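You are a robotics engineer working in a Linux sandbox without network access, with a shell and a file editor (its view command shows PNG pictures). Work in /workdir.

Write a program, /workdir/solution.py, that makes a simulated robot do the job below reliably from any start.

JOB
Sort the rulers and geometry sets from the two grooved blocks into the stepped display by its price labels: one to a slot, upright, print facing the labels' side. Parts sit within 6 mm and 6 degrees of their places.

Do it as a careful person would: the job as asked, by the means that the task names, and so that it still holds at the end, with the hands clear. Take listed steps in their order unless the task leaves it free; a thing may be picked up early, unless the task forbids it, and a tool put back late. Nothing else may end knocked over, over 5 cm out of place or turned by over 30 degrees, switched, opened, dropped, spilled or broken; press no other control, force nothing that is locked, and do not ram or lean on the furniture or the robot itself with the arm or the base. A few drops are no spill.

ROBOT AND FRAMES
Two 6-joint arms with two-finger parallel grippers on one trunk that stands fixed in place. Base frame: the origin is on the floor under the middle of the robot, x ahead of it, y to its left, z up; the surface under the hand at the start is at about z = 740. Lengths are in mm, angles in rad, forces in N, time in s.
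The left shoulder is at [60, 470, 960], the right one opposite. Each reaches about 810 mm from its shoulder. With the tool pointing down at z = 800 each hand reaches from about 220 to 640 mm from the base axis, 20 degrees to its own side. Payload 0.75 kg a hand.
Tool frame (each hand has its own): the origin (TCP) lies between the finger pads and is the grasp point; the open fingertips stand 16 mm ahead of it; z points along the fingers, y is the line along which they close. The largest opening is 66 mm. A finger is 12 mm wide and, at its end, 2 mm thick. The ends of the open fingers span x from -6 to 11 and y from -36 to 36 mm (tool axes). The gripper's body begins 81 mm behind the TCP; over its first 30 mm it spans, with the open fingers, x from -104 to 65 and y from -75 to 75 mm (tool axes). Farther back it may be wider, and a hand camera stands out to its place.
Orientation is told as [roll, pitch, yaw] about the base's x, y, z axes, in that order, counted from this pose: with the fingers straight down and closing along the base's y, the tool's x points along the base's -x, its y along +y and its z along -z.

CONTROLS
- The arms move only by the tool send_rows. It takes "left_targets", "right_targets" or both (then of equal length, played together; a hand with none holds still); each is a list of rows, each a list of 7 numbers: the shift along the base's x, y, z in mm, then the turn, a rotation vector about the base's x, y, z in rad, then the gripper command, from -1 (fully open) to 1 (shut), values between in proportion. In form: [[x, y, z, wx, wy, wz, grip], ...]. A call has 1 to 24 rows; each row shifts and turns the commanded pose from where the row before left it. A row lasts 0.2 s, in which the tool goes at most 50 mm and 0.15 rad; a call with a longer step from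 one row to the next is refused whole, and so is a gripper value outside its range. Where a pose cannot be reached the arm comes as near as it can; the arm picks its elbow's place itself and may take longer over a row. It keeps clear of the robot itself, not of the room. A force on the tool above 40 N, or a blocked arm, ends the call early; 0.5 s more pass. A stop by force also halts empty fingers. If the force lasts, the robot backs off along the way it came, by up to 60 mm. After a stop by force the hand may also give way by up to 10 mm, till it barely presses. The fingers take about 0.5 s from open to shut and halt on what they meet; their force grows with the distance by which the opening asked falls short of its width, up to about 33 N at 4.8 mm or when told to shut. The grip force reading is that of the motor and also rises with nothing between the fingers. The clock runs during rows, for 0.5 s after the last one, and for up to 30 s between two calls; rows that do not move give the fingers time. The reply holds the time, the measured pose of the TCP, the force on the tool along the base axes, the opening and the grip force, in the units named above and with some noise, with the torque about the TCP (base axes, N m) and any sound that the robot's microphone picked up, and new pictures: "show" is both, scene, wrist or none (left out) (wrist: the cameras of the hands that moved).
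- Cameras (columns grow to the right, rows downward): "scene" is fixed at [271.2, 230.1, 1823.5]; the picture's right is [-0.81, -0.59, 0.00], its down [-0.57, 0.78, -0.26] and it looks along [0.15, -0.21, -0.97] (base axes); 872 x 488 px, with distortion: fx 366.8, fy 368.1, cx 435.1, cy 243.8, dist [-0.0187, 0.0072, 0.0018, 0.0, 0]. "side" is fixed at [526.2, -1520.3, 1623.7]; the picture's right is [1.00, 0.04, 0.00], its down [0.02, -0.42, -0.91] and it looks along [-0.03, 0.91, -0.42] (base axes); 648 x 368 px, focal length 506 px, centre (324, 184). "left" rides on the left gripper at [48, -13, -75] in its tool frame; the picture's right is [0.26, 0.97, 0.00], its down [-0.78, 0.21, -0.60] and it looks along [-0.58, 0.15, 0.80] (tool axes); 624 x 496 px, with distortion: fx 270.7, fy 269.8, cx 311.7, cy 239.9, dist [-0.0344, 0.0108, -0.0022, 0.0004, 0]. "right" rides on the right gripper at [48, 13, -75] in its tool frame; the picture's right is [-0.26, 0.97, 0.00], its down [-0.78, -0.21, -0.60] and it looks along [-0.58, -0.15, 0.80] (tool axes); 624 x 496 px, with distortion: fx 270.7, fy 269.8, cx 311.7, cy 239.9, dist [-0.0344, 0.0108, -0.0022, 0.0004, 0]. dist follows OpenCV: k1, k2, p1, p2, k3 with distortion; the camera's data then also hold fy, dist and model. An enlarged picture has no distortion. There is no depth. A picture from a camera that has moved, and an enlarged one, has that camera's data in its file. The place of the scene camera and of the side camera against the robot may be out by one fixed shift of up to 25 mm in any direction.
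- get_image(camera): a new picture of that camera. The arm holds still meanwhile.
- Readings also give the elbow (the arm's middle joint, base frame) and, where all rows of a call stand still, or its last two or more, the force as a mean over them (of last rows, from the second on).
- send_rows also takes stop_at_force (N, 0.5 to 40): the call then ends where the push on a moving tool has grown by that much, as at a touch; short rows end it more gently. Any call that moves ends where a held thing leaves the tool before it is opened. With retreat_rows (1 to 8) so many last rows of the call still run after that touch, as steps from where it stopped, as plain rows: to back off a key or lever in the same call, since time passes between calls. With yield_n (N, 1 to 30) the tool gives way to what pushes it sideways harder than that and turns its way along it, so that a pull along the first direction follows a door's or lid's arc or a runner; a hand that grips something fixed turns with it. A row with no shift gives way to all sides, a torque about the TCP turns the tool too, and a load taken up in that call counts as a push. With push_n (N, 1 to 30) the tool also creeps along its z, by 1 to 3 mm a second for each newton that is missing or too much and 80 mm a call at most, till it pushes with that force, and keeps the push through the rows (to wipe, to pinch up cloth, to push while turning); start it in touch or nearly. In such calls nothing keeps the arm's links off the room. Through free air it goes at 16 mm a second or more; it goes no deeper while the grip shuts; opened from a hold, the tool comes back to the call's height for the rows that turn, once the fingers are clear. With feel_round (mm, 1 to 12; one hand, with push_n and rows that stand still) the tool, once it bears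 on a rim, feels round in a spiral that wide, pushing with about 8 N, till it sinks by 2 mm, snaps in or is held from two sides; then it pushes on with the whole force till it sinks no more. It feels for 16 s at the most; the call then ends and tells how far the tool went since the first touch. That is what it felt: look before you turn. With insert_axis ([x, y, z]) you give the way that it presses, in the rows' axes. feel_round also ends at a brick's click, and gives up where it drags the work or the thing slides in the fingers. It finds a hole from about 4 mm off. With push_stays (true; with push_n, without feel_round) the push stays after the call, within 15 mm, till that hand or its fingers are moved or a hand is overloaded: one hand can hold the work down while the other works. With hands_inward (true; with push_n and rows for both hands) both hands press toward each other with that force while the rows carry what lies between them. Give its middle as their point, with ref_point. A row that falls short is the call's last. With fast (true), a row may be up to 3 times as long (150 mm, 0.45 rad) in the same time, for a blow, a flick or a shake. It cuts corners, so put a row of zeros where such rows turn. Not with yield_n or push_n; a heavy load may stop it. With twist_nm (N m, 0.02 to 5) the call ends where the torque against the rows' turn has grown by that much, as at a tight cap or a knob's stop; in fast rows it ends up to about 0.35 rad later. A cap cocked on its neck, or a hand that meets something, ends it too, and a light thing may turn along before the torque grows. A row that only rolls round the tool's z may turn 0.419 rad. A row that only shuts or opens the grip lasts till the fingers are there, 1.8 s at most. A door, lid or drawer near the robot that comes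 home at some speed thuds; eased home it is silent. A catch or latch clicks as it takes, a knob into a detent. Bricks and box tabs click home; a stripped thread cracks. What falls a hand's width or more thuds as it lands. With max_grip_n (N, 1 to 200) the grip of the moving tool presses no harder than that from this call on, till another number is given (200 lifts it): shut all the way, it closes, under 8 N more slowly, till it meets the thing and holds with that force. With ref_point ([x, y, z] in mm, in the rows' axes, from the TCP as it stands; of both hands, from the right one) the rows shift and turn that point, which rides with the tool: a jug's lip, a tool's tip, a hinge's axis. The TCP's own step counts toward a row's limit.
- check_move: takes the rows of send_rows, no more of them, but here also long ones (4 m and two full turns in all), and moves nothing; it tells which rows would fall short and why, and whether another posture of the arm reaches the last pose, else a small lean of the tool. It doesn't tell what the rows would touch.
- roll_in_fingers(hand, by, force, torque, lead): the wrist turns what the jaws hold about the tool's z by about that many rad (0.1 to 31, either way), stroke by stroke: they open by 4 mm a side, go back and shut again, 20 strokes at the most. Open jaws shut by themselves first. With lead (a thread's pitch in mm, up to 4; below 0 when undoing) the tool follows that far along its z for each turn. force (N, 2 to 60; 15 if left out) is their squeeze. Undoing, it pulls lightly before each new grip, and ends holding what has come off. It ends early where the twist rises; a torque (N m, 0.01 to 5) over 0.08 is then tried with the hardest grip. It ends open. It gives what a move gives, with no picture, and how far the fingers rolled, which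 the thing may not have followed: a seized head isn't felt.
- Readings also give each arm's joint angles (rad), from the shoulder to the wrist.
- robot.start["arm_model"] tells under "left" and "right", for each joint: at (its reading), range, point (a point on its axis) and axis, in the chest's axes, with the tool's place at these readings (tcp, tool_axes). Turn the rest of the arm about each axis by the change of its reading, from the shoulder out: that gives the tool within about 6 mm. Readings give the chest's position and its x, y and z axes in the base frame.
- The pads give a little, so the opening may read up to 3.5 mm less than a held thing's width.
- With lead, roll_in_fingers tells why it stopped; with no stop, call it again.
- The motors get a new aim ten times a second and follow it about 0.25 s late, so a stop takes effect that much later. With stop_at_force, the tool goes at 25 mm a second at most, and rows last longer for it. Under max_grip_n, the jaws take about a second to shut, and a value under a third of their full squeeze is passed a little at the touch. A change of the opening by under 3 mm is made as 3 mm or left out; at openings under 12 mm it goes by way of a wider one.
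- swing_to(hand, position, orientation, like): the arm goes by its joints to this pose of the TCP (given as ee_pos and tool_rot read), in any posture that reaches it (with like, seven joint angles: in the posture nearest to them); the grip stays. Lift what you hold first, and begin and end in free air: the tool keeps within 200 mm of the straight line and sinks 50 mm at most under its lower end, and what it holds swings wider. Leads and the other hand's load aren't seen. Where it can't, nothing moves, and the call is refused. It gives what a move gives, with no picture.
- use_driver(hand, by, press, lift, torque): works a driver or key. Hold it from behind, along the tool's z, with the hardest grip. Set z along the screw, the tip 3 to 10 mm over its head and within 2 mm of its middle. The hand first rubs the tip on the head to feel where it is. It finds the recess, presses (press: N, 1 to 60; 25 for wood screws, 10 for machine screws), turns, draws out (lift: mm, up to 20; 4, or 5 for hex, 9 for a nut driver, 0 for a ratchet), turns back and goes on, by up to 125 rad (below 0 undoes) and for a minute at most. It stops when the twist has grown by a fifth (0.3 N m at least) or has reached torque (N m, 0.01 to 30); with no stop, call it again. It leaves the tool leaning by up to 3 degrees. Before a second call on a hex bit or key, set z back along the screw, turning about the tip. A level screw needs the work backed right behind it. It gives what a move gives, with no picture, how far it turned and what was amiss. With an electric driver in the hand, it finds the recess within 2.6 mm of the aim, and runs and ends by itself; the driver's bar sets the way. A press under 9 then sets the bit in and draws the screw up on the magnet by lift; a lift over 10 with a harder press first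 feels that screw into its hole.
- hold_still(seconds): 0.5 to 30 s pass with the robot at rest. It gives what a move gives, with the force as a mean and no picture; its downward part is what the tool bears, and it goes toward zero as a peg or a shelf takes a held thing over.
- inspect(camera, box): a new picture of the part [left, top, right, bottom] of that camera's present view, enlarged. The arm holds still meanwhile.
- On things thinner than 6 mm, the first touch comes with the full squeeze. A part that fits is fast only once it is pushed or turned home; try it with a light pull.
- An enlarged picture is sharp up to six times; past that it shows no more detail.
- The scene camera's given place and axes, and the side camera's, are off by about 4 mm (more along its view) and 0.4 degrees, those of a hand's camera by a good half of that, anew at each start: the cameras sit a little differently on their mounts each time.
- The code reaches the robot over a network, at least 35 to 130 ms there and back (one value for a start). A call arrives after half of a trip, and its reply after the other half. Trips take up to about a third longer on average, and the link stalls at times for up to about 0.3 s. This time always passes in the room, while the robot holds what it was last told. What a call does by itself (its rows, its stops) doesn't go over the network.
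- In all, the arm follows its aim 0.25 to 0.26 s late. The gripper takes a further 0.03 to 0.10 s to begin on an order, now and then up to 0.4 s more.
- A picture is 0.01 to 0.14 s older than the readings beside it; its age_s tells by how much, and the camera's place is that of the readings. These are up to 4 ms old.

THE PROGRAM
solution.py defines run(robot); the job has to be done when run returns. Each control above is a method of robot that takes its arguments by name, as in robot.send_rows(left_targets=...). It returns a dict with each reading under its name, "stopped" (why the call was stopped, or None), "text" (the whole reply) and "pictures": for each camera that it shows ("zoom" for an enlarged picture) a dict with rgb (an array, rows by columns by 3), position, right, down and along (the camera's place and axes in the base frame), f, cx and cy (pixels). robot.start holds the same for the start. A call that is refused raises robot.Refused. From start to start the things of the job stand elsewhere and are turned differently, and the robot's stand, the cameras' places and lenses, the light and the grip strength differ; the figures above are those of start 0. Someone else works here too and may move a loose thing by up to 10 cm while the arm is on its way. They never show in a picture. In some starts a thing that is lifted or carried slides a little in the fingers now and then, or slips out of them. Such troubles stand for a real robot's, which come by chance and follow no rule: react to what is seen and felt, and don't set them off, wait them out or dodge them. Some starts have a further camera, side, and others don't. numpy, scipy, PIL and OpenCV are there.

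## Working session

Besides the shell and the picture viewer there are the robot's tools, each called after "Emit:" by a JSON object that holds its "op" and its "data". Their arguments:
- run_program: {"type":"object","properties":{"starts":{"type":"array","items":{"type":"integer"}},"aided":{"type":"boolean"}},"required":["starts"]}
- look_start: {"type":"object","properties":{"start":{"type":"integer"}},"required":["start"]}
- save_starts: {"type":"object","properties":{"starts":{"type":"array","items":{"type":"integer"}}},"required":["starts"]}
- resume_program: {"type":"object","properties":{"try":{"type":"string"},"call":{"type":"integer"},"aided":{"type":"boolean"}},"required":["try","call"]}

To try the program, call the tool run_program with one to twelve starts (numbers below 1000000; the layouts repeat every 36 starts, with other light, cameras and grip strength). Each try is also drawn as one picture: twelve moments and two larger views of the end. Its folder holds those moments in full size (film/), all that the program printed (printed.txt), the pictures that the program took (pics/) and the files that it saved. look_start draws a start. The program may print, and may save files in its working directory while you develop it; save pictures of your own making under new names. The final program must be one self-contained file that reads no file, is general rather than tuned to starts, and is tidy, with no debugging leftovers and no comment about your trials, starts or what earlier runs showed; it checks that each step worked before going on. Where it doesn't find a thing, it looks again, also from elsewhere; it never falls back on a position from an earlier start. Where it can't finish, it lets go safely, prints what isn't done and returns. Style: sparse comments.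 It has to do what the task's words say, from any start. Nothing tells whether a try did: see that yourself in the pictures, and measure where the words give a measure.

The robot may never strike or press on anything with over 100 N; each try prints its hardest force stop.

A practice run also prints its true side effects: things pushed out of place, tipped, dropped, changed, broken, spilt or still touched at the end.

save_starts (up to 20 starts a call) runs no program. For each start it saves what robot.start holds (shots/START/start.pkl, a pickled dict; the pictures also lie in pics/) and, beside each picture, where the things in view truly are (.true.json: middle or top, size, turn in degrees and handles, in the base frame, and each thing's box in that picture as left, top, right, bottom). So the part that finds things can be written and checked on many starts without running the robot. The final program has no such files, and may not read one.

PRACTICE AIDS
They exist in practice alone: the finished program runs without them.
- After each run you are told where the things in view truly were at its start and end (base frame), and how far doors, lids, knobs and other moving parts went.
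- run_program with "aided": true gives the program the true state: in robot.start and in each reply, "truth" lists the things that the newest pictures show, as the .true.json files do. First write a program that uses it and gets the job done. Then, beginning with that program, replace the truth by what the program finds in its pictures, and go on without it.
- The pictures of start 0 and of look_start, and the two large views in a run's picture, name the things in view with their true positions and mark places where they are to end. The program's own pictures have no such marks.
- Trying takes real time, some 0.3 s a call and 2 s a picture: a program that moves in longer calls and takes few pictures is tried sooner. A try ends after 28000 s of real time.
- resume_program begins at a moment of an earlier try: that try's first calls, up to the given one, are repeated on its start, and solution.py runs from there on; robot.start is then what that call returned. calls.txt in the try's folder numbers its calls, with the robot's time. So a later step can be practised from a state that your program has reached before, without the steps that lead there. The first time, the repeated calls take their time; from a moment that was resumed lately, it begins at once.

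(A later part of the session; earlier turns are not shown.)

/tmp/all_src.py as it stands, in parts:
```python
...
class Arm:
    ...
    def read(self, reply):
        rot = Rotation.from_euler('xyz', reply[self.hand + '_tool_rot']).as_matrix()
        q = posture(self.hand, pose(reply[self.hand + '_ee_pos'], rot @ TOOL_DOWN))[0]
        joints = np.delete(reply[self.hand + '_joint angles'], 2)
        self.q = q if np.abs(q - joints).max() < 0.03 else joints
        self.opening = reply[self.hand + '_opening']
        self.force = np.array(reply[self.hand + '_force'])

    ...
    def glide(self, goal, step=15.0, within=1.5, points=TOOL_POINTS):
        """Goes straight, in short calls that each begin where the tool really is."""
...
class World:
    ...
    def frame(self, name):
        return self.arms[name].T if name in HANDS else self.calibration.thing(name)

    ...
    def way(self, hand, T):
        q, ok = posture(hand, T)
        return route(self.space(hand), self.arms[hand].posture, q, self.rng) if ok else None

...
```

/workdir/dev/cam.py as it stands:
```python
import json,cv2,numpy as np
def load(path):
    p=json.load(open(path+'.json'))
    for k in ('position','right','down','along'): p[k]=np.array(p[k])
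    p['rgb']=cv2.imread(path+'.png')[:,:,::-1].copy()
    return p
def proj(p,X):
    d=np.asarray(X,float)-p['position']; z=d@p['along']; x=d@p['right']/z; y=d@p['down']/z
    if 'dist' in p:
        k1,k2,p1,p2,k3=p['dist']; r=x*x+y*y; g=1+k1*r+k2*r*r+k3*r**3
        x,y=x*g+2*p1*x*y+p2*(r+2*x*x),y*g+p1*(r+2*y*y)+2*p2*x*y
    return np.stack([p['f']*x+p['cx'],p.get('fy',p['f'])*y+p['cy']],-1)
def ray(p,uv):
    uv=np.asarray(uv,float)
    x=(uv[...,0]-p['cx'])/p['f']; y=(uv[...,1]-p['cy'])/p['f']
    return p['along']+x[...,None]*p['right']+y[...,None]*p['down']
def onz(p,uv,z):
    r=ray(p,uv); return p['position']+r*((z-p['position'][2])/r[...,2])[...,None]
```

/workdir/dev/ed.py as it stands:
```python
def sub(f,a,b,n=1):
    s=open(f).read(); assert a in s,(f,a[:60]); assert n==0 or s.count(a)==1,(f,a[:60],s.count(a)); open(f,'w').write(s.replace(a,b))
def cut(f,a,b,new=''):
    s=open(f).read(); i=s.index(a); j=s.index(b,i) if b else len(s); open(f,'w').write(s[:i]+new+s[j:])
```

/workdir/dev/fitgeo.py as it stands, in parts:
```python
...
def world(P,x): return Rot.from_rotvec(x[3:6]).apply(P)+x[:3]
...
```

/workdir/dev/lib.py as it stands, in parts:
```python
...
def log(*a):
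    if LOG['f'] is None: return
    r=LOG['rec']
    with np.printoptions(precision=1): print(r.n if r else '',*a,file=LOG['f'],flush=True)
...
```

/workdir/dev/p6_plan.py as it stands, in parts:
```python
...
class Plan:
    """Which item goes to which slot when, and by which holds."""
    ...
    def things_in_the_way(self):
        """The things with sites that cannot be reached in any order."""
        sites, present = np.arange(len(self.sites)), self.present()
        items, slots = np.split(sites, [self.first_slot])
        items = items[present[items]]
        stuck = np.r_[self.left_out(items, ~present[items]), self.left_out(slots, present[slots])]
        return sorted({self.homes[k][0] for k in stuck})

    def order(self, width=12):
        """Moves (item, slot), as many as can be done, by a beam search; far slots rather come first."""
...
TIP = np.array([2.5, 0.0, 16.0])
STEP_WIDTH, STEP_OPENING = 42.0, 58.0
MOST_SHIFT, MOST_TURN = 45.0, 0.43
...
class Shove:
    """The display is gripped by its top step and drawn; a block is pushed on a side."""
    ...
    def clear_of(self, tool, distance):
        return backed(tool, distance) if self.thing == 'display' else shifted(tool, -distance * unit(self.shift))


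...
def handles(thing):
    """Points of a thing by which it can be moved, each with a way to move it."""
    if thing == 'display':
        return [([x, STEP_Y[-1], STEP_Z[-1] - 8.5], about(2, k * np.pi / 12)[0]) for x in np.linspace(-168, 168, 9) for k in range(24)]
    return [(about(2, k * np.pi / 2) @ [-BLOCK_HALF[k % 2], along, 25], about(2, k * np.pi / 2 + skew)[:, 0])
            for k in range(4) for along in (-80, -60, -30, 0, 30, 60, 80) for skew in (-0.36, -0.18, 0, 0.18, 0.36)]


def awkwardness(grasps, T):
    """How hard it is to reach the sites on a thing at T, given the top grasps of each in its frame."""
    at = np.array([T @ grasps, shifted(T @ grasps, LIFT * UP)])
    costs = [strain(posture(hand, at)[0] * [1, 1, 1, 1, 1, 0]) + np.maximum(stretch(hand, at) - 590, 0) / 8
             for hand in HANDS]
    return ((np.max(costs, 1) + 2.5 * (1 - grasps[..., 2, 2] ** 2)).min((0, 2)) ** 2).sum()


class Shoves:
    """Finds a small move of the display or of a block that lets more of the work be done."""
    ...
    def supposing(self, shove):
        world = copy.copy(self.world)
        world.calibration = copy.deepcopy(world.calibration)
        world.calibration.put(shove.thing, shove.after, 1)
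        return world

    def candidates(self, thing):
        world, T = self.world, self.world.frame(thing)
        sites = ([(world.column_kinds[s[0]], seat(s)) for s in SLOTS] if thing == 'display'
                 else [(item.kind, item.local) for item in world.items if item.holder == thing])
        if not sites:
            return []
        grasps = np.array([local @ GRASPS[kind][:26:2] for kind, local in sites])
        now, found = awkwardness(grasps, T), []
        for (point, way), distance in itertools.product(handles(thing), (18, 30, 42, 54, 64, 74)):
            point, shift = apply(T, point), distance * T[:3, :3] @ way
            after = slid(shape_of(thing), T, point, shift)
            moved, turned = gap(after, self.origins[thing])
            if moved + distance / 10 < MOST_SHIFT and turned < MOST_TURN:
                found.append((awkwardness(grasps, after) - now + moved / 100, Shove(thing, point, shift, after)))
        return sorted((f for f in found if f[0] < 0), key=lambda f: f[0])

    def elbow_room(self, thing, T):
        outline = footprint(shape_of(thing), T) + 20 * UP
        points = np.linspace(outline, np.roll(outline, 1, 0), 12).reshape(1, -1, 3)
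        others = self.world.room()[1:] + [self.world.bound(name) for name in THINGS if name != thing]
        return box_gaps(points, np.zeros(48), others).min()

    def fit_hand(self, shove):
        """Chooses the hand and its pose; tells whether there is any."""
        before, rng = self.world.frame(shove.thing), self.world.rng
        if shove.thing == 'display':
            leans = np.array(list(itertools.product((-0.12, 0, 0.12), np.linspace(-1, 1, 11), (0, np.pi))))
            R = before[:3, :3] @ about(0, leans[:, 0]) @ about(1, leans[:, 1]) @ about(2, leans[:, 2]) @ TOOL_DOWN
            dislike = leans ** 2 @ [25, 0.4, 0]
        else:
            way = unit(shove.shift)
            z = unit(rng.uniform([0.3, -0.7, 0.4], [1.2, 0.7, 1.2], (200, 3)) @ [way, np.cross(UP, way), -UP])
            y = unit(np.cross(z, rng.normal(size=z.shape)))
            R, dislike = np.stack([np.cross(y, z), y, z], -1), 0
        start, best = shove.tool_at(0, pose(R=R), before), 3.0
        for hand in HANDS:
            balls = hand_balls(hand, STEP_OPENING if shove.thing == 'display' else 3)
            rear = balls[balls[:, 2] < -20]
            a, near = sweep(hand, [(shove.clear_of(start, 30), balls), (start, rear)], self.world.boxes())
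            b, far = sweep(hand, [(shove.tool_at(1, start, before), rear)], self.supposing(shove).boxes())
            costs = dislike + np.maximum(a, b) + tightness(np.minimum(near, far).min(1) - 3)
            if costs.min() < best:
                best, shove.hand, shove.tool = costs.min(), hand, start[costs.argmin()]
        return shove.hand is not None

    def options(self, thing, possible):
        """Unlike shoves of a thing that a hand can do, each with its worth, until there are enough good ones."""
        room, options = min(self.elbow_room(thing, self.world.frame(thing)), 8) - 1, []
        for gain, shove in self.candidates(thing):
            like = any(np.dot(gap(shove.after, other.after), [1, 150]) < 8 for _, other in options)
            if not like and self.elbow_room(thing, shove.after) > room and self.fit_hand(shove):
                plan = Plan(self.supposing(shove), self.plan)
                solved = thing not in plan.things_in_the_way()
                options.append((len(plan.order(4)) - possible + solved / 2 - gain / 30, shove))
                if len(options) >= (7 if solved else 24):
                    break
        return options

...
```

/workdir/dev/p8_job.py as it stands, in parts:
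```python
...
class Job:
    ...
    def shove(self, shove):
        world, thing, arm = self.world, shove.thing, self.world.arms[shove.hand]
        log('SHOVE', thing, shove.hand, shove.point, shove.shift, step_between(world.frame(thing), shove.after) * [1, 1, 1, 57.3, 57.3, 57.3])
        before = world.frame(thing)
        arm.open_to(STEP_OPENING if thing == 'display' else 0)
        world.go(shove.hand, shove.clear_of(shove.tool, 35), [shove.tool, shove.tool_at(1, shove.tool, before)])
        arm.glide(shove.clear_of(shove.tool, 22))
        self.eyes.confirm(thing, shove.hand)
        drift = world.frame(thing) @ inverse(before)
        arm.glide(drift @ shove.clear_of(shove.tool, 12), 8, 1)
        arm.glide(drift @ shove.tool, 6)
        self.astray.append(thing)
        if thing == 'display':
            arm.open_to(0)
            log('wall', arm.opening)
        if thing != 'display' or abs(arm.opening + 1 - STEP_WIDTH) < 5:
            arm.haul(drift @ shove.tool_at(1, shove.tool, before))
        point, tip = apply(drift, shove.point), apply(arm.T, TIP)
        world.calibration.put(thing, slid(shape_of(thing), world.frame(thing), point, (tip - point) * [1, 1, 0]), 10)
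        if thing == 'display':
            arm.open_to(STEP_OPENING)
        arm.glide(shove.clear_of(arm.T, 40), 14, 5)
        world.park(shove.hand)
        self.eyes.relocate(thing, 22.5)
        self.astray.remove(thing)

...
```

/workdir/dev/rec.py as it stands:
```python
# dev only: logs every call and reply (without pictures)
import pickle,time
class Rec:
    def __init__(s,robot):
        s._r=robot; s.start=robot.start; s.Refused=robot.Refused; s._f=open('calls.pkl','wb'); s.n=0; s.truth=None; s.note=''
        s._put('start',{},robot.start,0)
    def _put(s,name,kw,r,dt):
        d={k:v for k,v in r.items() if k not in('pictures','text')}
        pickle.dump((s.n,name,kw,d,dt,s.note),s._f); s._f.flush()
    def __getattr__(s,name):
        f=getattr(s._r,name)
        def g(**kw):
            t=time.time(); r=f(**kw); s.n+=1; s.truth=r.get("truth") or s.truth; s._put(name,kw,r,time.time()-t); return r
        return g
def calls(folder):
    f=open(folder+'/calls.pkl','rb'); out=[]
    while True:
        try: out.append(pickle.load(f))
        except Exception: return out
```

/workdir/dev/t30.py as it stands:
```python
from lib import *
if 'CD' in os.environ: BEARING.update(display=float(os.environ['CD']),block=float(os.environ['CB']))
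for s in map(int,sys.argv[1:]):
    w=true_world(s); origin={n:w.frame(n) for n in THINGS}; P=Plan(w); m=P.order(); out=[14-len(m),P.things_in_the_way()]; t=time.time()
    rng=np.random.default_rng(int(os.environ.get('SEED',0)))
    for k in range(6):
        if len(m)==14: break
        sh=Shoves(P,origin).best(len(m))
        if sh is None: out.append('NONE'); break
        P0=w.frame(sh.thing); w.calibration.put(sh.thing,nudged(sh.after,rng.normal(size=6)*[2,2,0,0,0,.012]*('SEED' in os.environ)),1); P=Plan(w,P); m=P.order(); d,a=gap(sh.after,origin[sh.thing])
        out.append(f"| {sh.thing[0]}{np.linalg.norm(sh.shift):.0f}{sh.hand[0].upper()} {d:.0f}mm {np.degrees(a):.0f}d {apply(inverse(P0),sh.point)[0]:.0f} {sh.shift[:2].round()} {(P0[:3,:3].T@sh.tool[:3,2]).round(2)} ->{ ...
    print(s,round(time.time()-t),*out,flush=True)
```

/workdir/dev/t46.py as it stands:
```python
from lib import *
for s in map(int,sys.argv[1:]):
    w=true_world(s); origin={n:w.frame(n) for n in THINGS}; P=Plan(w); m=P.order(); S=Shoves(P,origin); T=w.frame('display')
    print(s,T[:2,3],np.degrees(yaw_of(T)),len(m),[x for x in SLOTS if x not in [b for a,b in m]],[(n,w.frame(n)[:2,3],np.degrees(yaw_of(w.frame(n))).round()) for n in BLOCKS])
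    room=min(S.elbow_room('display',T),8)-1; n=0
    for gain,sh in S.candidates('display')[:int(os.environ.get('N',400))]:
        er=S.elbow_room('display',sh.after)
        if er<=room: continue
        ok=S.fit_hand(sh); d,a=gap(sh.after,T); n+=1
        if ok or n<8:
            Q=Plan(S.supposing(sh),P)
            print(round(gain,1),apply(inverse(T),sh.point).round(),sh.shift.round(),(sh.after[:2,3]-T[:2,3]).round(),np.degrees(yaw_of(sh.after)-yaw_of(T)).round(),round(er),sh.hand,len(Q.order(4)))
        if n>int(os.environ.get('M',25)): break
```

Emit:
{"op": "run_program", "data": {"starts": [44,50,51,72,39,47], "aided": true}}

```text
start 44: the program ran to its end; ended at 330 s after 143 calls; force stops 0; side effects: none; picture: runs/019_start44/film.png
truly, at the start (base frame, mm): stepped display middle [539.0, 59.0, 788.0], turned -98.0 degrees; long ruler middle [665.0, -269.0, 867.0], turned -120.0 degrees; short ruler middle [615.0, -249.0, 842.0], turned -120.0 degrees; long ruler middle [562.0, -345.0, 867.0], turned -120.0 degrees; short ruler middle [472.0, -288.0, 842.0], turned 60.0 degrees; violet ruler middle [518.0, -210.0, 848.0], turned -120.0 degrees; geometry set middle [614.0, -350.0, 855.0], turned -120.0 degrees; long ruler middle [561.0, 343.0, 867.0], turned -94.0 degrees; short ruler middle [505.0, 317.0, 842.0], turned -94.0 degrees; violet ruler middle [565.0, 423.0, 848.0], turned -94.0 degrees; geometry set middle [553.0, -247.0, 855.0], turned 60.0 degrees; long ruler middle [515.0, 421.0, 867.0], turned 86.0 degrees; short ruler middle [409.0, 424.0, 842.0], turned -94.0 degrees; violet ruler middle [402.0, 329.0, 848.0], turned 86.0 degrees; geometry set middle [452.0, 340.0, 855.0], turned -94.0 degrees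; grooved block middle [477.0, 369.0, 762.0], turned -94.0 degrees
truly, at the end (base frame, mm): stepped display middle [506.0, 66.0, 788.0], turned -86.0 degrees; long ruler middle [665.0, -269.0, 867.0], turned -120.0 degrees; short ruler middle [615.0, -249.0, 842.0], turned -120.0 degrees; long ruler middle [562.0, -345.0, 867.0], turned -120.0 degrees; short ruler middle [472.0, -288.0, 842.0], turned 60.0 degrees; violet ruler middle [518.0, -210.0, 848.0], turned -120.0 degrees; geometry set middle [614.0, -350.0, 855.0], turned -120.0 degrees; long ruler middle [561.0, 343.0, 867.0], turned -94.0 degrees; short ruler middle [505.0, 317.0, 842.0], turned -94.0 degrees; violet ruler middle [565.0, 423.0, 848.0], turned -94.0 degrees; geometry set middle [553.0, -247.0, 855.0], turned 60.0 degrees; long ruler middle [515.0, 421.0, 867.0], turned 86.0 degrees; short ruler middle [409.0, 424.0, 842.0], turned -94.0 degrees; violet ruler middle [402.0, 329.0, 848.0], turned 86.0 degrees; geometry set middle [452.0, 340.0, 855.0], turned -94.0 degrees
Not done: no long ruler in step 1 of its column.
Not done: no long ruler in step 2 of its column.
Not done: no long ruler in step 3 of its column.
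Not done: no long ruler in step 4 of its column.
Not done: no short ruler in step 1 of its column.
Not done: no short ruler in step 2 of its column.
Not done: no short ruler in step 3 of its column.
Not done: no short ruler in step 4 of its column.
Not done: no violet ruler in step 2 of its column.
Not done: no violet ruler in step 3 of its column.
Not done: no violet ruler in step 4 of its column.
Not done: no geometry set in step 2 of its column.
Not done: no geometry set in step 3 of its column.
Not done: no geometry set in step 4 of its column.
0 of 14 slots are filled.

start 50: the program ran to its end; ended at 343 s after 175 calls; force stops 1, the hardest at 40 N; side effects: none; picture: runs/019_start50/film.png
truly, at the start (base frame, mm): stepped display middle [563.0, 65.0, 788.0], turned -101.0 degrees; long ruler middle [624.0, -217.0, 867.0], turned -95.0 degrees; short ruler middle [569.0, -219.0, 842.0], turned -95.0 degrees; long ruler middle [561.0, -329.0, 867.0], turned -95.0 degrees; short ruler middle [456.0, -314.0, 842.0], turned 85.0 degrees; violet ruler middle [465.0, -225.0, 848.0], turned -95.0 degrees; geometry set middle [611.0, -312.0, 855.0], turned -95.0 degrees; long ruler middle [551.0, 364.0, 867.0], turned -100.0 degrees; short ruler middle [492.0, 344.0, 842.0], turned -100.0 degrees; violet ruler middle [563.0, 443.0, 848.0], turned -100.0 degrees; geometry set middle [512.0, -244.0, 855.0], turned 85.0 degrees; long ruler middle [513.0, 447.0, 867.0], turned 80.0 degrees; short ruler middle [408.0, 461.0, 842.0], turned -100.0 degrees; violet ruler middle [391.0, 367.0, 848.0], turned 80.0 degrees; geometry set middle [442.0, 373.0, 855.0], turned -100.0 degrees; grooved block middle [532.0, -271.0, 762.0], turned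 -95.0 degrees
truly, at the end (base frame, mm): stepped display middle [562.0, 91.0, 788.0], turned -98.0 degrees; long ruler middle [647.0, -206.0, 867.0], turned -113.0 degrees; short ruler middle [594.0, -191.0, 842.0], turned -113.0 degrees; long ruler middle [553.0, -295.0, 867.0], turned -113.0 degrees; short ruler middle [457.0, -249.0, 842.0], turned 67.0 degrees; violet ruler middle [493.0, -165.0, 848.0], turned -113.0 degrees; geometry set middle [605.0, -292.0, 855.0], turned -113.0 degrees; long ruler middle [548.0, 379.0, 867.0], turned -116.0 degrees; short ruler middle [486.0, 376.0, 842.0], turned -116.0 degrees; violet ruler middle [582.0, 452.0, 848.0], turned -116.0 degrees; geometry set middle [532.0, -197.0, 855.0], turned 67.0 degrees; long ruler middle [535.0, 470.0, 867.0], turned 64.0 degrees; short ruler middle [438.0, 513.0, 842.0], turned -116.0 degrees; violet ruler middle [396.0, 427.0, 848.0], turned 64.0 degrees; geometry set middle [447.0, 420.0, 855.0], turned -116.0 degrees
Not done: no long ruler in step 1 of its column.
Not done: no long ruler in step 2 of its column.
Not done: no long ruler in step 3 of its column.
Not done: no long ruler in step 4 of its column.
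Not done: no short ruler in step 1 of its column.
Not done: no short ruler in step 2 of its column.
Not done: no short ruler in step 3 of its column.
Not done: no short ruler in step 4 of its column.
Not done: no violet ruler in step 2 of its column.
Not done: no violet ruler in step 3 of its column.
Not done: no violet ruler in step 4 of its column.
Not done: no geometry set in step 2 of its column.
Not done: no geometry set in step 3 of its column.
Not done: no geometry set in step 4 of its column.
0 of 14 slots are filled.

start 51: the program ran to its end; ended at 243 s after 118 calls; force stops 0; side effects: none; picture: runs/019_start51/film.png
truly, at the start (base frame, mm): stepped display middle [441.0, 10.0, 788.0], turned -129.0 degrees; long ruler middle [569.0, -252.0, 867.0], turned -90.0 degrees; short ruler middle [515.0, -259.0, 842.0], turned -90.0 degrees; long ruler middle [517.0, -369.0, 867.0], turned -90.0 degrees; short ruler middle [411.0, -364.0, 842.0], turned 90.0 degrees; violet ruler middle [412.0, -274.0, 848.0], turned -90.0 degrees; geometry set middle [565.0, -348.0, 855.0], turned -90.0 degrees; long ruler middle [591.0, 394.0, 867.0], turned -61.0 degrees; short ruler middle [559.0, 342.0, 842.0], turned -61.0 degrees; violet ruler middle [551.0, 463.0, 848.0], turned -61.0 degrees; geometry set middle [461.0, -289.0, 855.0], turned 90.0 degrees; long ruler middle [510.0, 435.0, 867.0], turned 119.0 degrees; short ruler middle [419.0, 379.0, 842.0], turned -61.0 degrees; violet ruler middle [466.0, 296.0, 848.0], turned 119.0 degrees; geometry set middle [501.0, 333.0, 855.0], turned -61.0 degrees; header board middle [490.0, -907.0, 871.0], turned -82.0 degrees
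truly, at the end (base frame, mm): stepped display middle [406.0, 23.0, 788.0], turned -115.0 degrees; long ruler middle [569.0, -252.0, 867.0], turned -90.0 degrees; short ruler middle [515.0, -259.0, 842.0], turned -90.0 degrees; long ruler middle [517.0, -369.0, 867.0], turned -90.0 degrees; short ruler middle [411.0, -364.0, 842.0], turned 90.0 degrees; violet ruler middle [412.0, -274.0, 848.0], turned -90.0 degrees; geometry set middle [565.0, -348.0, 855.0], turned -90.0 degrees; long ruler middle [591.0, 394.0, 867.0], turned -61.0 degrees; short ruler middle [559.0, 342.0, 842.0], turned -61.0 degrees; violet ruler middle [551.0, 463.0, 848.0], turned -61.0 degrees; geometry set middle [461.0, -289.0, 855.0], turned 90.0 degrees; long ruler middle [510.0, 435.0, 867.0], turned 119.0 degrees; short ruler middle [419.0, 379.0, 842.0], turned -61.0 degrees; violet ruler middle [466.0, 296.0, 848.0], turned 119.0 degrees; geometry set middle [501.0, 333.0, 855.0], turned -61.0 degrees
Not done: no long ruler in step 1 of its column.
Not done: no long ruler in step 2 of its column.
Not done: no long ruler in step 3 of its column.
Not done: no long ruler in step 4 of its column.
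Not done: no short ruler in step 1 of its column.
Not done: no short ruler in step 2 of its column.
Not done: no short ruler in step 3 of its column.
Not done: no short ruler in step 4 of its column.
Not done: no violet ruler in step 2 of its column.
Not done: no violet ruler in step 3 of its column.
Not done: no violet ruler in step 4 of its column.
Not done: no geometry set in step 2 of its column.
Not done: no geometry set in step 3 of its column.
Not done: no geometry set in step 4 of its column.
0 of 14 slots are filled.

start 72: the program ran to its end; ended at 297 s after 146 calls; force stops 0; side effects: none; picture: runs/019_start72/film.png
truly, at the start (base frame, mm): stepped display middle [573.0, 28.0, 788.0], turned -88.0 degrees; long ruler middle [521.0, -232.0, 867.0], turned -65.0 degrees; short ruler middle [475.0, -261.0, 842.0], turned -65.0 degrees; long ruler middle [523.0, -360.0, 867.0], turned -65.0 degrees; short ruler middle [425.0, -400.0, 842.0], turned 115.0 degrees; violet ruler middle [387.0, -318.0, 848.0], turned -65.0 degrees; geometry set middle [557.0, -321.0, 855.0], turned -65.0 degrees; long ruler middle [497.0, 335.0, 867.0], turned -85.0 degrees; short ruler middle [445.0, 301.0, 842.0], turned -85.0 degrees; violet ruler middle [488.0, 415.0, 848.0], turned -85.0 degrees; geometry set middle [438.0, -311.0, 855.0], turned 115.0 degrees; long ruler middle [438.0, 405.0, 867.0], turned 95.0 degrees; short ruler middle [333.0, 391.0, 842.0], turned -85.0 degrees; violet ruler middle [342.0, 297.0, 848.0], turned 95.0 degrees; geometry set middle [389.0, 316.0, 855.0], turned -85.0 degrees; grooved block middle [469.0, -325.0, 762.0], turned -65.0 degrees
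truly, at the end (base frame, mm): stepped display middle [536.0, 49.0, 788.0], turned -67.0 degrees; long ruler middle [521.0, -232.0, 867.0], turned -65.0 degrees; short ruler middle [475.0, -261.0, 842.0], turned -65.0 degrees; long ruler middle [523.0, -360.0, 867.0], turned -65.0 degrees; short ruler middle [425.0, -400.0, 842.0], turned 115.0 degrees; violet ruler middle [387.0, -318.0, 848.0], turned -65.0 degrees; geometry set middle [557.0, -321.0, 855.0], turned -65.0 degrees; long ruler middle [497.0, 335.0, 867.0], turned -85.0 degrees; short ruler middle [445.0, 301.0, 842.0], turned -85.0 degrees; violet ruler middle [488.0, 415.0, 848.0], turned -85.0 degrees; geometry set middle [438.0, -311.0, 855.0], turned 115.0 degrees; long ruler middle [438.0, 405.0, 867.0], turned 95.0 degrees; short ruler middle [333.0, 391.0, 842.0], turned -85.0 degrees; violet ruler middle [342.0, 297.0, 848.0], turned 95.0 degrees; geometry set middle [389.0, 316.0, 855.0], turned -85.0 degrees
Not done: no long ruler in step 1 of its column.
Not done: no long ruler in step 2 of its column.
Not done: no long ruler in step 3 of its column.
Not done: no long ruler in step 4 of its column.
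Not done: no short ruler in step 1 of its column.
Not done: no short ruler in step 2 of its column.
Not done: no short ruler in step 3 of its column.
Not done: no short ruler in step 4 of its column.
Not done: no violet ruler in step 2 of its column.
Not done: no violet ruler in step 3 of its column.
Not done: no violet ruler in step 4 of its column.
Not done: no geometry set in step 2 of its column.
Not done: no geometry set in step 3 of its column.
Not done: no geometry set in step 4 of its column.
0 of 14 slots are filled.

start 39: the program ran to its end; ended at 307 s after 149 calls; force stops 0; side effects: none; picture: runs/019_start39/film.png
truly, at the start (base frame, mm): stepped display middle [574.0, 115.0, 788.0], turned 59.0 degrees; long ruler middle [685.0, -233.0, 867.0], turned -113.0 degrees; short ruler middle [633.0, -218.0, 842.0], turned -113.0 degrees; long ruler middle [591.0, -320.0, 867.0], turned -113.0 degrees; short ruler middle [496.0, -273.0, 842.0], turned 67.0 degrees; violet ruler middle [531.0, -191.0, 848.0], turned -113.0 degrees; geometry set middle [643.0, -319.0, 855.0], turned -113.0 degrees; long ruler middle [581.0, 462.0, 867.0], turned -87.0 degrees; short ruler middle [529.0, 429.0, 842.0], turned -87.0 degrees; violet ruler middle [576.0, 542.0, 848.0], turned -87.0 degrees; geometry set middle [571.0, -224.0, 855.0], turned 67.0 degrees; long ruler middle [526.0, 534.0, 867.0], turned 93.0 degrees; short ruler middle [420.0, 524.0, 842.0], turned -87.0 degrees; violet ruler middle [425.0, 429.0, 848.0], turned 93.0 degrees; geometry set middle [474.0, 447.0, 855.0], turned -87.0 degrees; grooved block middle [581.0, -256.0, 762.0], turned -113.0 degrees
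truly, at the end (base frame, mm): stepped display middle [533.0, 106.0, 788.0], turned 79.0 degrees; long ruler middle [685.0, -233.0, 867.0], turned -113.0 degrees; short ruler middle [633.0, -218.0, 842.0], turned -113.0 degrees; long ruler middle [591.0, -320.0, 867.0], turned -113.0 degrees; short ruler middle [496.0, -273.0, 842.0], turned 67.0 degrees; violet ruler middle [531.0, -191.0, 848.0], turned -113.0 degrees; geometry set middle [643.0, -319.0, 855.0], turned -113.0 degrees; long ruler middle [581.0, 462.0, 867.0], turned -87.0 degrees; short ruler middle [529.0, 429.0, 842.0], turned -87.0 degrees; violet ruler middle [576.0, 542.0, 848.0], turned -87.0 degrees; geometry set middle [571.0, -224.0, 855.0], turned 67.0 degrees; long ruler middle [526.0, 534.0, 867.0], turned 93.0 degrees; short ruler middle [420.0, 524.0, 842.0], turned -87.0 degrees; violet ruler middle [425.0, 429.0, 848.0], turned 93.0 degrees; geometry set middle [474.0, 447.0, 855.0], turned -87.0 degrees
Not done: no long ruler in step 1 of its column.
Not done: no long ruler in step 2 of its column.
Not done: no long ruler in step 3 of its column.
Not done: no long ruler in step 4 of its column.
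Not done: no short ruler in step 1 of its column.
Not done: no short ruler in step 2 of its column.
Not done: no short ruler in step 3 of its column.
Not done: no short ruler in step 4 of its column.
Not done: no violet ruler in step 2 of its column.
Not done: no violet ruler in step 3 of its column.
Not done: no violet ruler in step 4 of its column.
Not done: no geometry set in step 2 of its column.
Not done: no geometry set in step 3 of its column.
Not done: no geometry set in step 4 of its column.
0 of 14 slots are filled.

start 47: the program crashed; ended at 213 s after 79 calls; force stops 0; side effects: none; picture: runs/019_start47/film.png
truly, at the start (base frame, mm): stepped display middle [529.0, 67.0, 788.0], turned -104.0 degrees; long ruler middle [543.0, -217.0, 867.0], turned -74.0 degrees; short ruler middle [493.0, -238.0, 842.0], turned -74.0 degrees; long ruler middle [525.0, -343.0, 867.0], turned -74.0 degrees; short ruler middle [422.0, -368.0, 842.0], turned 106.0 degrees; violet ruler middle [397.0, -281.0, 848.0], turned -74.0 degrees; geometry set middle [565.0, -310.0, 855.0], turned -74.0 degrees; long ruler middle [494.0, 391.0, 867.0], turned -105.0 degrees; short ruler middle [435.0, 375.0, 842.0], turned -105.0 degrees; violet ruler middle [513.0, 468.0, 848.0], turned -105.0 degrees; geometry set middle [449.0, -282.0, 855.0], turned 106.0 degrees; long ruler middle [463.0, 476.0, 867.0], turned 75.0 degrees; short ruler middle [359.0, 499.0, 842.0], turned -105.0 degrees; violet ruler middle [336.0, 406.0, 848.0], turned 75.0 degrees; geometry set middle [387.0, 409.0, 855.0], turned -105.0 degrees; header board middle [490.0, -856.0, 871.0], turned -82.0 degrees
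truly, at the end (base frame, mm): stepped display middle [529.0, 67.0, 788.0], turned -104.0 degrees; long ruler middle [543.0, -217.0, 867.0], turned -74.0 degrees; short ruler middle [493.0, -238.0, 842.0], turned -74.0 degrees; long ruler middle [525.0, -343.0, 867.0], turned -74.0 degrees; short ruler middle [422.0, -368.0, 842.0], turned 106.0 degrees; violet ruler middle [397.0, -281.0, 848.0], turned -74.0 degrees; geometry set middle [565.0, -310.0, 855.0], turned -74.0 degrees; long ruler middle [494.0, 391.0, 867.0], turned -105.0 degrees; short ruler middle [435.0, 375.0, 842.0], turned -105.0 degrees; violet ruler middle [513.0, 468.0, 848.0], turned -105.0 degrees; geometry set middle [449.0, -282.0, 855.0], turned 106.0 degrees; long ruler middle [463.0, 476.0, 867.0], turned 75.0 degrees; short ruler middle [359.0, 499.0, 842.0], turned -105.0 degrees; violet ruler middle [336.0, 406.0, 848.0], turned 75.0 degrees; geometry set middle [387.0, 409.0, 855.0], turned -105.0 degrees
Traceback (most recent call last):
  File "solution.py", line 5, in run
    job=lib.Job(lib.begin(robot)); job.explore(); job.eyes.survey(); job.make_plan(); job.finish()
                                                                     ~~~~~~~~~~~~~^^
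  File "/tmp/all_src.py", line 2192, in make_plan
    self.shove(shove)
    ~~~~~~~~~~^^^^^^^
  File "/tmp/all_src.py", line 2159, in shove
    world.go(shove.hand, shove.clear_of(shove.tool, 35), [shove.tool, shove.tool_at(1, shove.tool, before)])
    ~~~~~~~~^^^^^^^^^^^^^^^^^^^^^^^^^^^^^^^^^^^^^^^^^^^^^^^^^^^^^^^^^^^^^^^^^^^^^^^^^^^^^^^^^^^^^^^^^^^^^^^^
  File "/tmp/all_src.py", line 1384, in go
    raise Blocked(f'the {hand} arm has no free way')
lib.Blocked: the left arm has no free way
```

```bash
cd /workdir/runs; for s in 44 50 51 72 39 47; do echo == $s; grep -E 'PLAN|SHOVE|RELOC|wall|STOP|SHORT|BROKE|TROUBLE' 019_start$s/log.txt | cut -c1-200; done; echo; sed -n '/SHOVE/,$p' 019_start44/log.txt | grep -v -E 'surprise' | head -60 | cut -c1-160
```

```text
== 44
104 PLAN 11 14
104 SHOVE display left [615.3 132.2 828.5] [-49.5  21.5   0. ] [-34.3   8.2   0.    0.    0.   11.1]
123 wall 43.1
141 RELOCATED display [ 1.4 -1.  -0.5  0.   0.   1.1]
141 PLAN 14 14
== 50
79 PLAN 9 14
79 SHOVE display right [602.4 -75.5 828.5] [ 5.8 29.4  0. ] [-1.4 27.3  0.   0.   0.   3.1]
97 wall 42.8
108 STOPPED stopped in row 2 (right hand): the force on the tool passed its limit at 40 N (the readings are from after the stop); the commanded pose is now the measured one [-28.9 -17.5   0. ] 57.8
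108 BROKE OFF (np.float64(18.976020991400596), np.float64(0.017294903680154485))
112 RELOCATED display [ 0.3 -0.5  0.5  0.   0.  -0.3]
112 PLAN 10 14
112 SHOVE right block right [ 439.9 -361.9  765. ] [-19.   71.5   0. ] [  5.9  38.5   0.    0.    0.  -19.1]
142 RELOCATED right block [5.1 1.5 0.  0.  0.  1.6]
144 PLAN 10 14
144 SHOVE left block left [378.2 317.4 765. ] [-10.7  63.1   0. ] [  8.5  33.2   0.    0.    0.  -16.4]
171 RELOCATED left block [ 2.7  3.2 -0.1  0.   0.   0.6]
173 PLAN 10 14
== 51
78 PLAN 13 14
78 SHOVE display right [565.6  65.1 828.5] [-49.7  40.4   0. ] [-34.   12.4   0.    0.    0.   13. ]
94 wall 42.0
114 RELOCATED display [ 1.1  0.7 -0.2  0.   0.   0.2]
116 PLAN 14 14
== 72
81 PLAN 10 14
81 SHOVE display left [633.1 192.  828.5] [-71.8  17.8   0. ] [-24.8   6.3   0.    0.    0.   15.4]
98 wall 43.1
119 RELOCATED display [-0.3  1.8 -0.6  0.   0.  -0.2]
119 PLAN 13 14
119 SHOVE display left [558.5 208.8 828.5] [-26.5  14.1   0. ] [-8.9 13.7  0.   0.   0.   5.6]
131 wall 41.9
144 RELOCATED display [ 0.4  0.3 -0.1  0.   0.  -0.1]
144 PLAN 14 14
== 39
2 SHORT ['row 8 (row 8: joint 5 at its end (1 is at the shoulder); short by 3.0 mm and 0.0 rad)']
2 BROKE OFF (np.float64(2.7254608466977372), np.float64(0.015448848412580513))
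80 PLAN 10 14
80 SHOVE display left [591.  251.7 828.5] [-74.    2.4   0. ] [-34.2   2.9   0.    0.    0.   16.2]
99 wall 41.9
119 RELOCATED display [-0.   1.2 -0.6  0.   0.  -0.4]
119 PLAN 13 14
119 SHOVE display left [506.3 212.2 828.5] [-12.9 -12.5   0. ] [ -6.8 -10.    0.    0.    0.    3.6]
133 wall 41.9
147 RELOCATED display [ 1.4  0.4 -0.2  0.   0.   0.4]
147 PLAN 14 14
== 47
77 PLAN 12 14
77 SHOVE display left [632.8 214.6 828.5] [-71.8  17.8   0. ] [-30.9  -4.7   0.    0.    0.   14.9]

104 SHOVE display left [615.3 132.2 828.5] [-49.5  21.5   0. ] [-34.3   8.2   0.    0.    0.   11.1]
106 drive left 19 [ -5.    3.6 -15.7] [ -6.   6.  43.  16. -13. -21.] 19 47
107 drive left 2 [-1.2 -1.2 -4.8] [  5.  21. -30. -13.  20.  13.] 24 19
108 drive left 1 [-0.6 -2.2 -6.5] [  5.  19. -18.  -7.   4.   9.] -19 -25
109 drive left 1 [ 0.3  0.5 -0.9] [ 0.  3. -5. -4.  3. -2.] -24 -28
109 confirm display ['left', 'scene', 'right']
110 match left display True 0.7 (0.9626168224299065, 206)
111 drive left 2 [ 2.4 -2.4  6.9] [  1.  -2. -14.   6.   0.   1.] 19 23
112 drive left 2 [-0.1 -0.7  2.6] [ 1.  1. -9.  1.  8.  0.] 22 27
113 drive left 1 [ 0.6 -0.3  1.6] [-0.  0. -6.  0.  2.  5.] 15 24
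114 drive left 1 [0.7 0.  1.4] [-0. -1. -4. -2.  1.  3.] 14 15
115 drive left 1 [-0.3  0.6 -1.9] [-0.  0.  5. -1. -3. -0.] 19 12
116 drive left 1 [-1.  -0.5 -0.4] [ 1. -0.  2.  2.  2.  3.] 14 12
117 drive left 2 [ 0.2 -0.6  1.5] [ 1. -7. 10.  3. -9. -1.] 19 30
118 drive left 2 [0.9 1.4 3.3] [ -3. -12.  14.   4.  -8.  -6.] 24 40
119 drive left 1 [1.7 1.2 3.2] [-4. -1. -6.  3.  3. -2.] 24 48
120 drive left 1 [2.1 1.3 2.9] [-4. -4. -0.  4. -3.  6.] 24 62
121 drive left 1 [2.  1.4 2.8] [-4. -7.  7.  4. -8.  5.] 24 69
122 drive left 1 [1.5 1.  3.1] [-2. -3. -4. -3.  1.  2.] 24 60
123 wall 43.1
123 haul 0.0 [ -4.2  -0.7 -14.8   9.4  21.4  -7.7] [-0.7  5.6 12.7]
124 haul 0.04 [ -7.6   0.9 -14.6  15.3  31.7  -2.5] [29.2 -6.5 12.9]
125 haul 0.13 [ -8.5   1.9 -14.4  19.8  36.2  -9.3] [30.5 -9.1 10.9]
126 haul 0.23 [ -8.4   2.7 -14.7  22.4  32.9 -15. ] [ 30.2 -10.1  10.8]
127 haul 0.33 [ -8.4   3.9 -14.7  27.8  26.3 -16.7] [28.6 -9.1 11.1]
128 haul 0.43 [ -8.4   4.8 -14.5  25.5  21.6 -17.9] [27.7 -8.2 10.8]
129 haul 0.52 [ -9.2   5.9 -14.9  22.9  22.1 -21. ] [27.4 -9.5 11.4]
130 haul 0.63 [ -8.6   6.4 -15.5  26.4  20.9 -24.7] [26.6 -9.7 10.4]
131 haul 0.73 [ -8.8   7.  -15.6  28.1  22.7 -25.1] [25.5 -7.9  9.7]
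132 haul 0.83 [ -9.2   7.4 -16.1  29.8  18.2 -23. ] [23.5 -8.9 10.6]
133 haul 0.95 [ -8.5   6.7 -16.7  30.8  15.6 -29.4] [24.  -7.1 11.1]
134 haul 1.01 [ -9.3   6.5 -17.2  31.1  15.1 -31.2] [24.6 -8.3 11.6]
137 drive left 2 [ -6.9  -4.8 -11.5] [ 12.  17.   6.   3.  -1. -10.] -19 -26
138 drive left 2 [-2.4 -0.7 -1.6] [ 1.  1.  4.  3.  4. -6.] -24 -26
139 drive left 2 [ 0.3 -0.1 -1.2] [-1.  5. -5.  1.  4. -5.] -24 -27
140 drive left 18 [ 3.   0.7 11.8] [  3.   8. -46. -19.  42. -11.] -19 -9
141 RELOCATED display [ 1.4 -1.  -0.5  0.   0.   1.1]
141 match scene display True 4.3 (1.0, 392)
141 calibrate left 294 1.6
141 PLAN 14 14
142 drive left 1 [-0.5 -0.1  1.5] [ 6. -3. -3. -4.  0.  7.] -19 -9
143 drive right 2 [-1.8  0.6  0.8] [ 4. -1. -2.  5.  1.  2.] -3 11
```

```bash
cd /workdir/dev; python - <<'E'
from ed import *
s=open('p6_plan.py').read(); s=s[:s.index("    def options(self, thing, possible):")]
s+='''    def doable(self, thing):
        """Unlike shoves of a thing that a hand can do, with their gains, the best first."""
        room, given = min(self.elbow_room(thing, self.world.frame(thing)), 8) - 1, []
        for gain, shove in self.candidates(thing):
            like = any(np.dot(gap(shove.after, other.after), [1, 150]) < 8 for other in given)
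            if not like and self.elbow_room(thing, shove.after) > room and self.fit_hand(shove):
                given.append(shove)
                yield gain, shove

    def options(self, thing, possible):
        """Shoves of a thing, each with its worth; one that does not suffice may open the way for a second."""
        needed, options = thing in self.plan.things_in_the_way(), []
        for gain, shove in self.doable(thing):
            plan = Plan(self.supposing(shove), self.plan)
            solved = thing not in plan.things_in_the_way()
            if needed and not solved:
                gain += 0.9 * next(Shoves(plan, self.origins, self.most).doable(thing), [0])[0]
            worth = len(plan.order(4)) - possible + (solved / 2 + gain / 30 if needed else min(gain / 30, 0.5))
            options.append((worth, shove))
            if len(options) >= (7 if solved else 24):
                break
        return options

    def best(self, possible):
        """The most useful shove, given how many items can be placed without one; None if none helps."""
        first = self.plan.things_in_the_way()
        for things in (first, [thing for thing in THINGS if thing not in first]):
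            options = [option for thing in things for option in self.options(thing, possible)]
            worth, shove = max(options, key=lambda o: o[0], default=(0, None))
            if worth > 0.6:
                return shove
        return None
'''
open('p6_plan.py','w').write(s)
sub('p6_plan.py',"found.append((awkwardness(grasps, after) - now + moved / 100, Shove(thing, point, shift, after)))","found.append((now - awkwardness(grasps, after) - moved / 100, Shove(thing, point, shift, after)))")
sub('p6_plan.py',"return sorted((f for f in found if f[0] < 0), key=lambda f: f[0])","return sorted((f for f in found if f[0] > 0), key=lambda f: -f[0])")
sub('p6_plan.py',"Shoves(plan, self.origins, self.most)","Shoves(plan, self.origins)")
sub('p6_plan.py',"STEP_Z[-1] - 8.5]","STEP_Z[-1] - 7]")
sub('p6_plan.py',"shove.clear_of(start, 30)","shove.clear_of(start, STAND_OFF)")
sub('p6_plan.py',"STEP_WIDTH, STEP_OPENING = 42.0, 58.0","STEP_WIDTH, STEP_OPENING, STAND_OFF = 42.0, 58.0, 30.0")
sub('p8_job.py',"shove.clear_of(shove.tool, 35)","shove.clear_of(shove.tool, STAND_OFF)")
sub('p8_job.py',"arm.glide(shove.clear_of(arm.T, 40), 14, 5)","arm.glide(shove.clear_of(arm.T, STAND_OFF), 14, 5)")
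sub('t46.py',"round(gain,1)","round(gain,1)")
E
(for k in 1 2; do SEED=$k OMP_NUM_THREADS=1 python t30.py 14 3 0; done > /tmp/v.txt 2>&1 &) ; for k in 3 4; do SEED=$k OMP_NUM_THREADS=1 timeout 280 python t30.py 14 8 11; done; sleep 5; cat /tmp/v.txt; sed -n '/^97 wall/,/^112 /p' ../runs/019_start50/log.txt | cut -c1-150
```

```text
14 24 5 ['display'] | d30R 29mm 1d 126 [-2. 30.] [-0.56  0.1  -0.82] ->3 | d42L 40mm 8d -126 [-42.  -4.] [ 0.39  0.11 -0.91] ->0
8 4 3 ['display'] | d54L 35mm 11d -84 [-50.  21.] [ 0.56  0.1  -0.82] ->0
11 4 2 ['display'] | d74L 31mm 15d -168 [-72.  18.] [ 0.39  0.11 -0.91] ->0
14 24 5 ['display'] | d30R 29mm 1d 126 [-2. 30.] [-0.56  0.1  -0.82] ->3 | d54L 35mm 9d -168 [-51. -19.] [ 0.39  0.11 -0.91] ->0
8 4 3 ['display'] | d54L 35mm 11d -84 [-50.  21.] [ 0.56  0.1  -0.82] ->0
11 4 2 ['display'] | d74L 31mm 15d -168 [-72.  18.] [ 0.39  0.11 -0.91] ->0
14 26 5 ['display'] | d30R 29mm 1d 126 [-2. 30.] [-0.56  0.1  -0.82] ->3 | d18R 23mm 5d 168 [18. -3.] [-0.56  0.1  -0.82] ->3 | d64L 34mm 19d -126 [-64.   6.] [ 0.39  0.11 -0.91] ->0
3 26 4 ['display'] | d74L 34mm 16d 126 [-74.   1.] [ 0.2   0.   -0.98] ->0
0 22 3 ['display'] | d74L 36mm 16d -126 [-65.  35.] [ 0.39  0.11 -0.91] ->0
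97 wall 42.8
97 haul 0.0 [ -0.5  -2.1 -12.9  -7.1  18.3  -0.4] [-5.7 -2.   3.1]
98 haul 0.07 [ -2.5   2.4 -13.1  -0.9  16.5   1.7] [-27.3 -19.3   1.5]
99 haul 0.12 [ -5.3   7.5 -13.    4.5  18.4   6.7] [-29.9 -22.4   3.1]
100 haul 0.25 [ -9.1  10.5 -13.3   4.1  23.   13.8] [-27.1 -19.3   1.5]
101 haul 0.33 [-12.8  15.1 -13.4   1.   26.6  23.6] [-26.4 -21.7   2.7]
102 haul 0.52 [-14.3  15.7 -13.8  -1.   22.6  33.1] [-27.3 -22.    1.2]
103 haul 0.77 [-13.5  14.4 -14.2  -6.   14.8  42.9] [-28.4 -24.2   3.2]
104 haul 1.0 [-13.2  13.6 -14.5  -7.3   9.2  50.5] [-28.5 -23.9   4.9]
107 drive right 2 [ 1.9  0.7 -2.9] [ -1.  24. -38.  -3.  17.   5.] -19 -30
108 STOPPED stopped in row 2 (right hand): the force on the tool passed its limit at 40 N (the readings are from after the stop); the commanded pose i
108 BROKE OFF (np.float64(18.976020991400596), np.float64(0.017294903680154485))
109 drive right 2 [ -1.2   1.4 -15. ] [  2.  32. -16.   3.   4.   3.] -19 -29
110 drive right 1 [ 1.2 -0.1  0.1] [-0.  4. -8. -4.  1.  3.] -24 -28
111 drive right 19 [-0.   0.5 22. ] [ 24.   9. -82. -30.  65.   3.] -24 -17
112 RELOCATED display [ 0.3 -0.5  0.5  0.   0.  -0.3]
```

```bash
cd /workdir/dev; python - <<'E'
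from ed import *
sub('p6_plan.py',"""            worth, shove = max(options, key=lambda o: o[0], default=(0, None))
            if worth > 0.6:
                return shove
""","""            for worth, shove in sorted(options, key=lambda o: -o[0]):
                if worth > 0.6 and self.world.way(shove.hand, shove.clear_of(shove.tool, STAND_OFF)) is not None:
                    return shove
""")
E
cat > t47.py <<'E'
from lib import *
from rec import calls
import re
rows=[]
for f in sorted(sum([glob.glob(a) for a in sys.argv[1:]],[])):
    C=calls(f); cur=None
    for l in open(f+'/log.txt'):
        w=l.split()
        if len(w)<2 or not w[0].isdigit(): continue
        if w[1]=='MOVE': cur=dict(f=f[-7:],n=int(w[0]),kind=w[2],miss=0,stop=0,q=None,tries=0); rows.append(cur)
        if cur is None: continue
        if w[1]=='CHAIN': cur['hold']=l.split("'")[-2]
        if w[1]=='settle' and cur['q'] is None:
            h={'L':'left','R':'right'}[cur['hold'][0]]; cur['q']=np.delete(C[int(w[0])][3][h+'_joint angles'],2)
        if w[1]=='MISSED': cur['miss']+=1
        if w[1]=='STOPPED': cur['stop']+=1
R=[r for r in rows if r['q'] is not None]; q3=np.array([r['q'][2] for r in R]); m=np.array([r['miss'] for r in R]); st=np.array([r['stop'] for r in R])
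for a,b in ((0,.65),(.65,.75),(.75,.9),(.9,1.1),(1.1,1.4),(1.4,3)):
    k=(q3>=a)&(q3<b); print(a,b,k.sum(),'misses',m[k].mean().round(2),np.bincount(m[k]),'stops',st[k].sum())
for kind in ('long','short','violet','geometry'):
    k=np.array([r['kind']==kind for r in R]); print(kind,np.bincount(m[k]))
for r in R:
    if r['miss']>2 or r['stop']: print(r)
E
python t47.py '../runs/01[78]_*'
```

```text
0 0.65 10 misses 1.2 [6 2 0 0 0 2] stops 15
0.65 0.75 21 misses 0.19 [17  4] stops 0
0.75 0.9 25 misses 0.56 [17  3  4  1] stops 0
0.9 1.1 57 misses 0.35 [44  8  4  0  1] stops 0
1.1 1.4 41 misses 0.59 [28  9  1  2  0  0  0  1] stops 0
1.4 3 28 misses 0.21 [22  6] stops 0
long [42  9  0  1]
short [38 11  3]
violet [31  4  2  1  0  1]
geometry [23  8  4  1  1  1  0  1]
{'f': 'start58', 'n': 614, 'kind': 'violet', 'miss': 3, 'stop': 0, 'q': array([ 0.64,  0.45,  1.11,  0.01,  1.6 , -2.41]), 'tries': 0, 'hold': 'L-0/-18'}
{'f': 'start39', 'n': 314, 'kind': 'geometry', 'miss': 7, 'stop': 0, 'q': array([ 0.74,  0.56,  1.29, -1.38,  1.32,  1.81]), 'tries': 0, 'hold': 'L-75/-18'}
{'f': 'start50', 'n': 850, 'kind': 'geometry', 'miss': 4, 'stop': 0, 'q': array([ 0.39,  0.78,  0.95,  1.37,  1.26, -1.66]), 'tries': 0, 'hold': 'R75/-18f'}
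{'f': 'start61', 'n': 180, 'kind': 'geometry', 'miss': 3, 'stop': 0, 'q': array([0.63, 0.63, 0.77, 0.27, 1.56, 2.24]), 'tries': 0, 'hold': 'R15/-18'}
{'f': 'start61', 'n': 501, 'kind': 'long', 'miss': 3, 'stop': 0, 'q': array([ 0.58,  0.38,  1.11,  0.2 ,  1.45, -0.94]), 'tries': 0, 'hold': 'L-15/-18'}
{'f': 'start74', 'n': 74, 'kind': 'geometry', 'miss': 5, 'stop': 0, 'q': array([ 0.69,  1.07,  0.62,  1.72,  0.47, -1.8 ]), 'tries': 0, 'hold': 'R-90/-18'}
{'f': 'start74', 'n': 763, 'kind': 'violet', 'miss': 5, 'stop': 15, 'q': array([ 0.75,  0.85,  0.57,  0.3 ,  0.98, -0.5 ]), 'tries': 0, 'hold': 'R-45/-18'}
```

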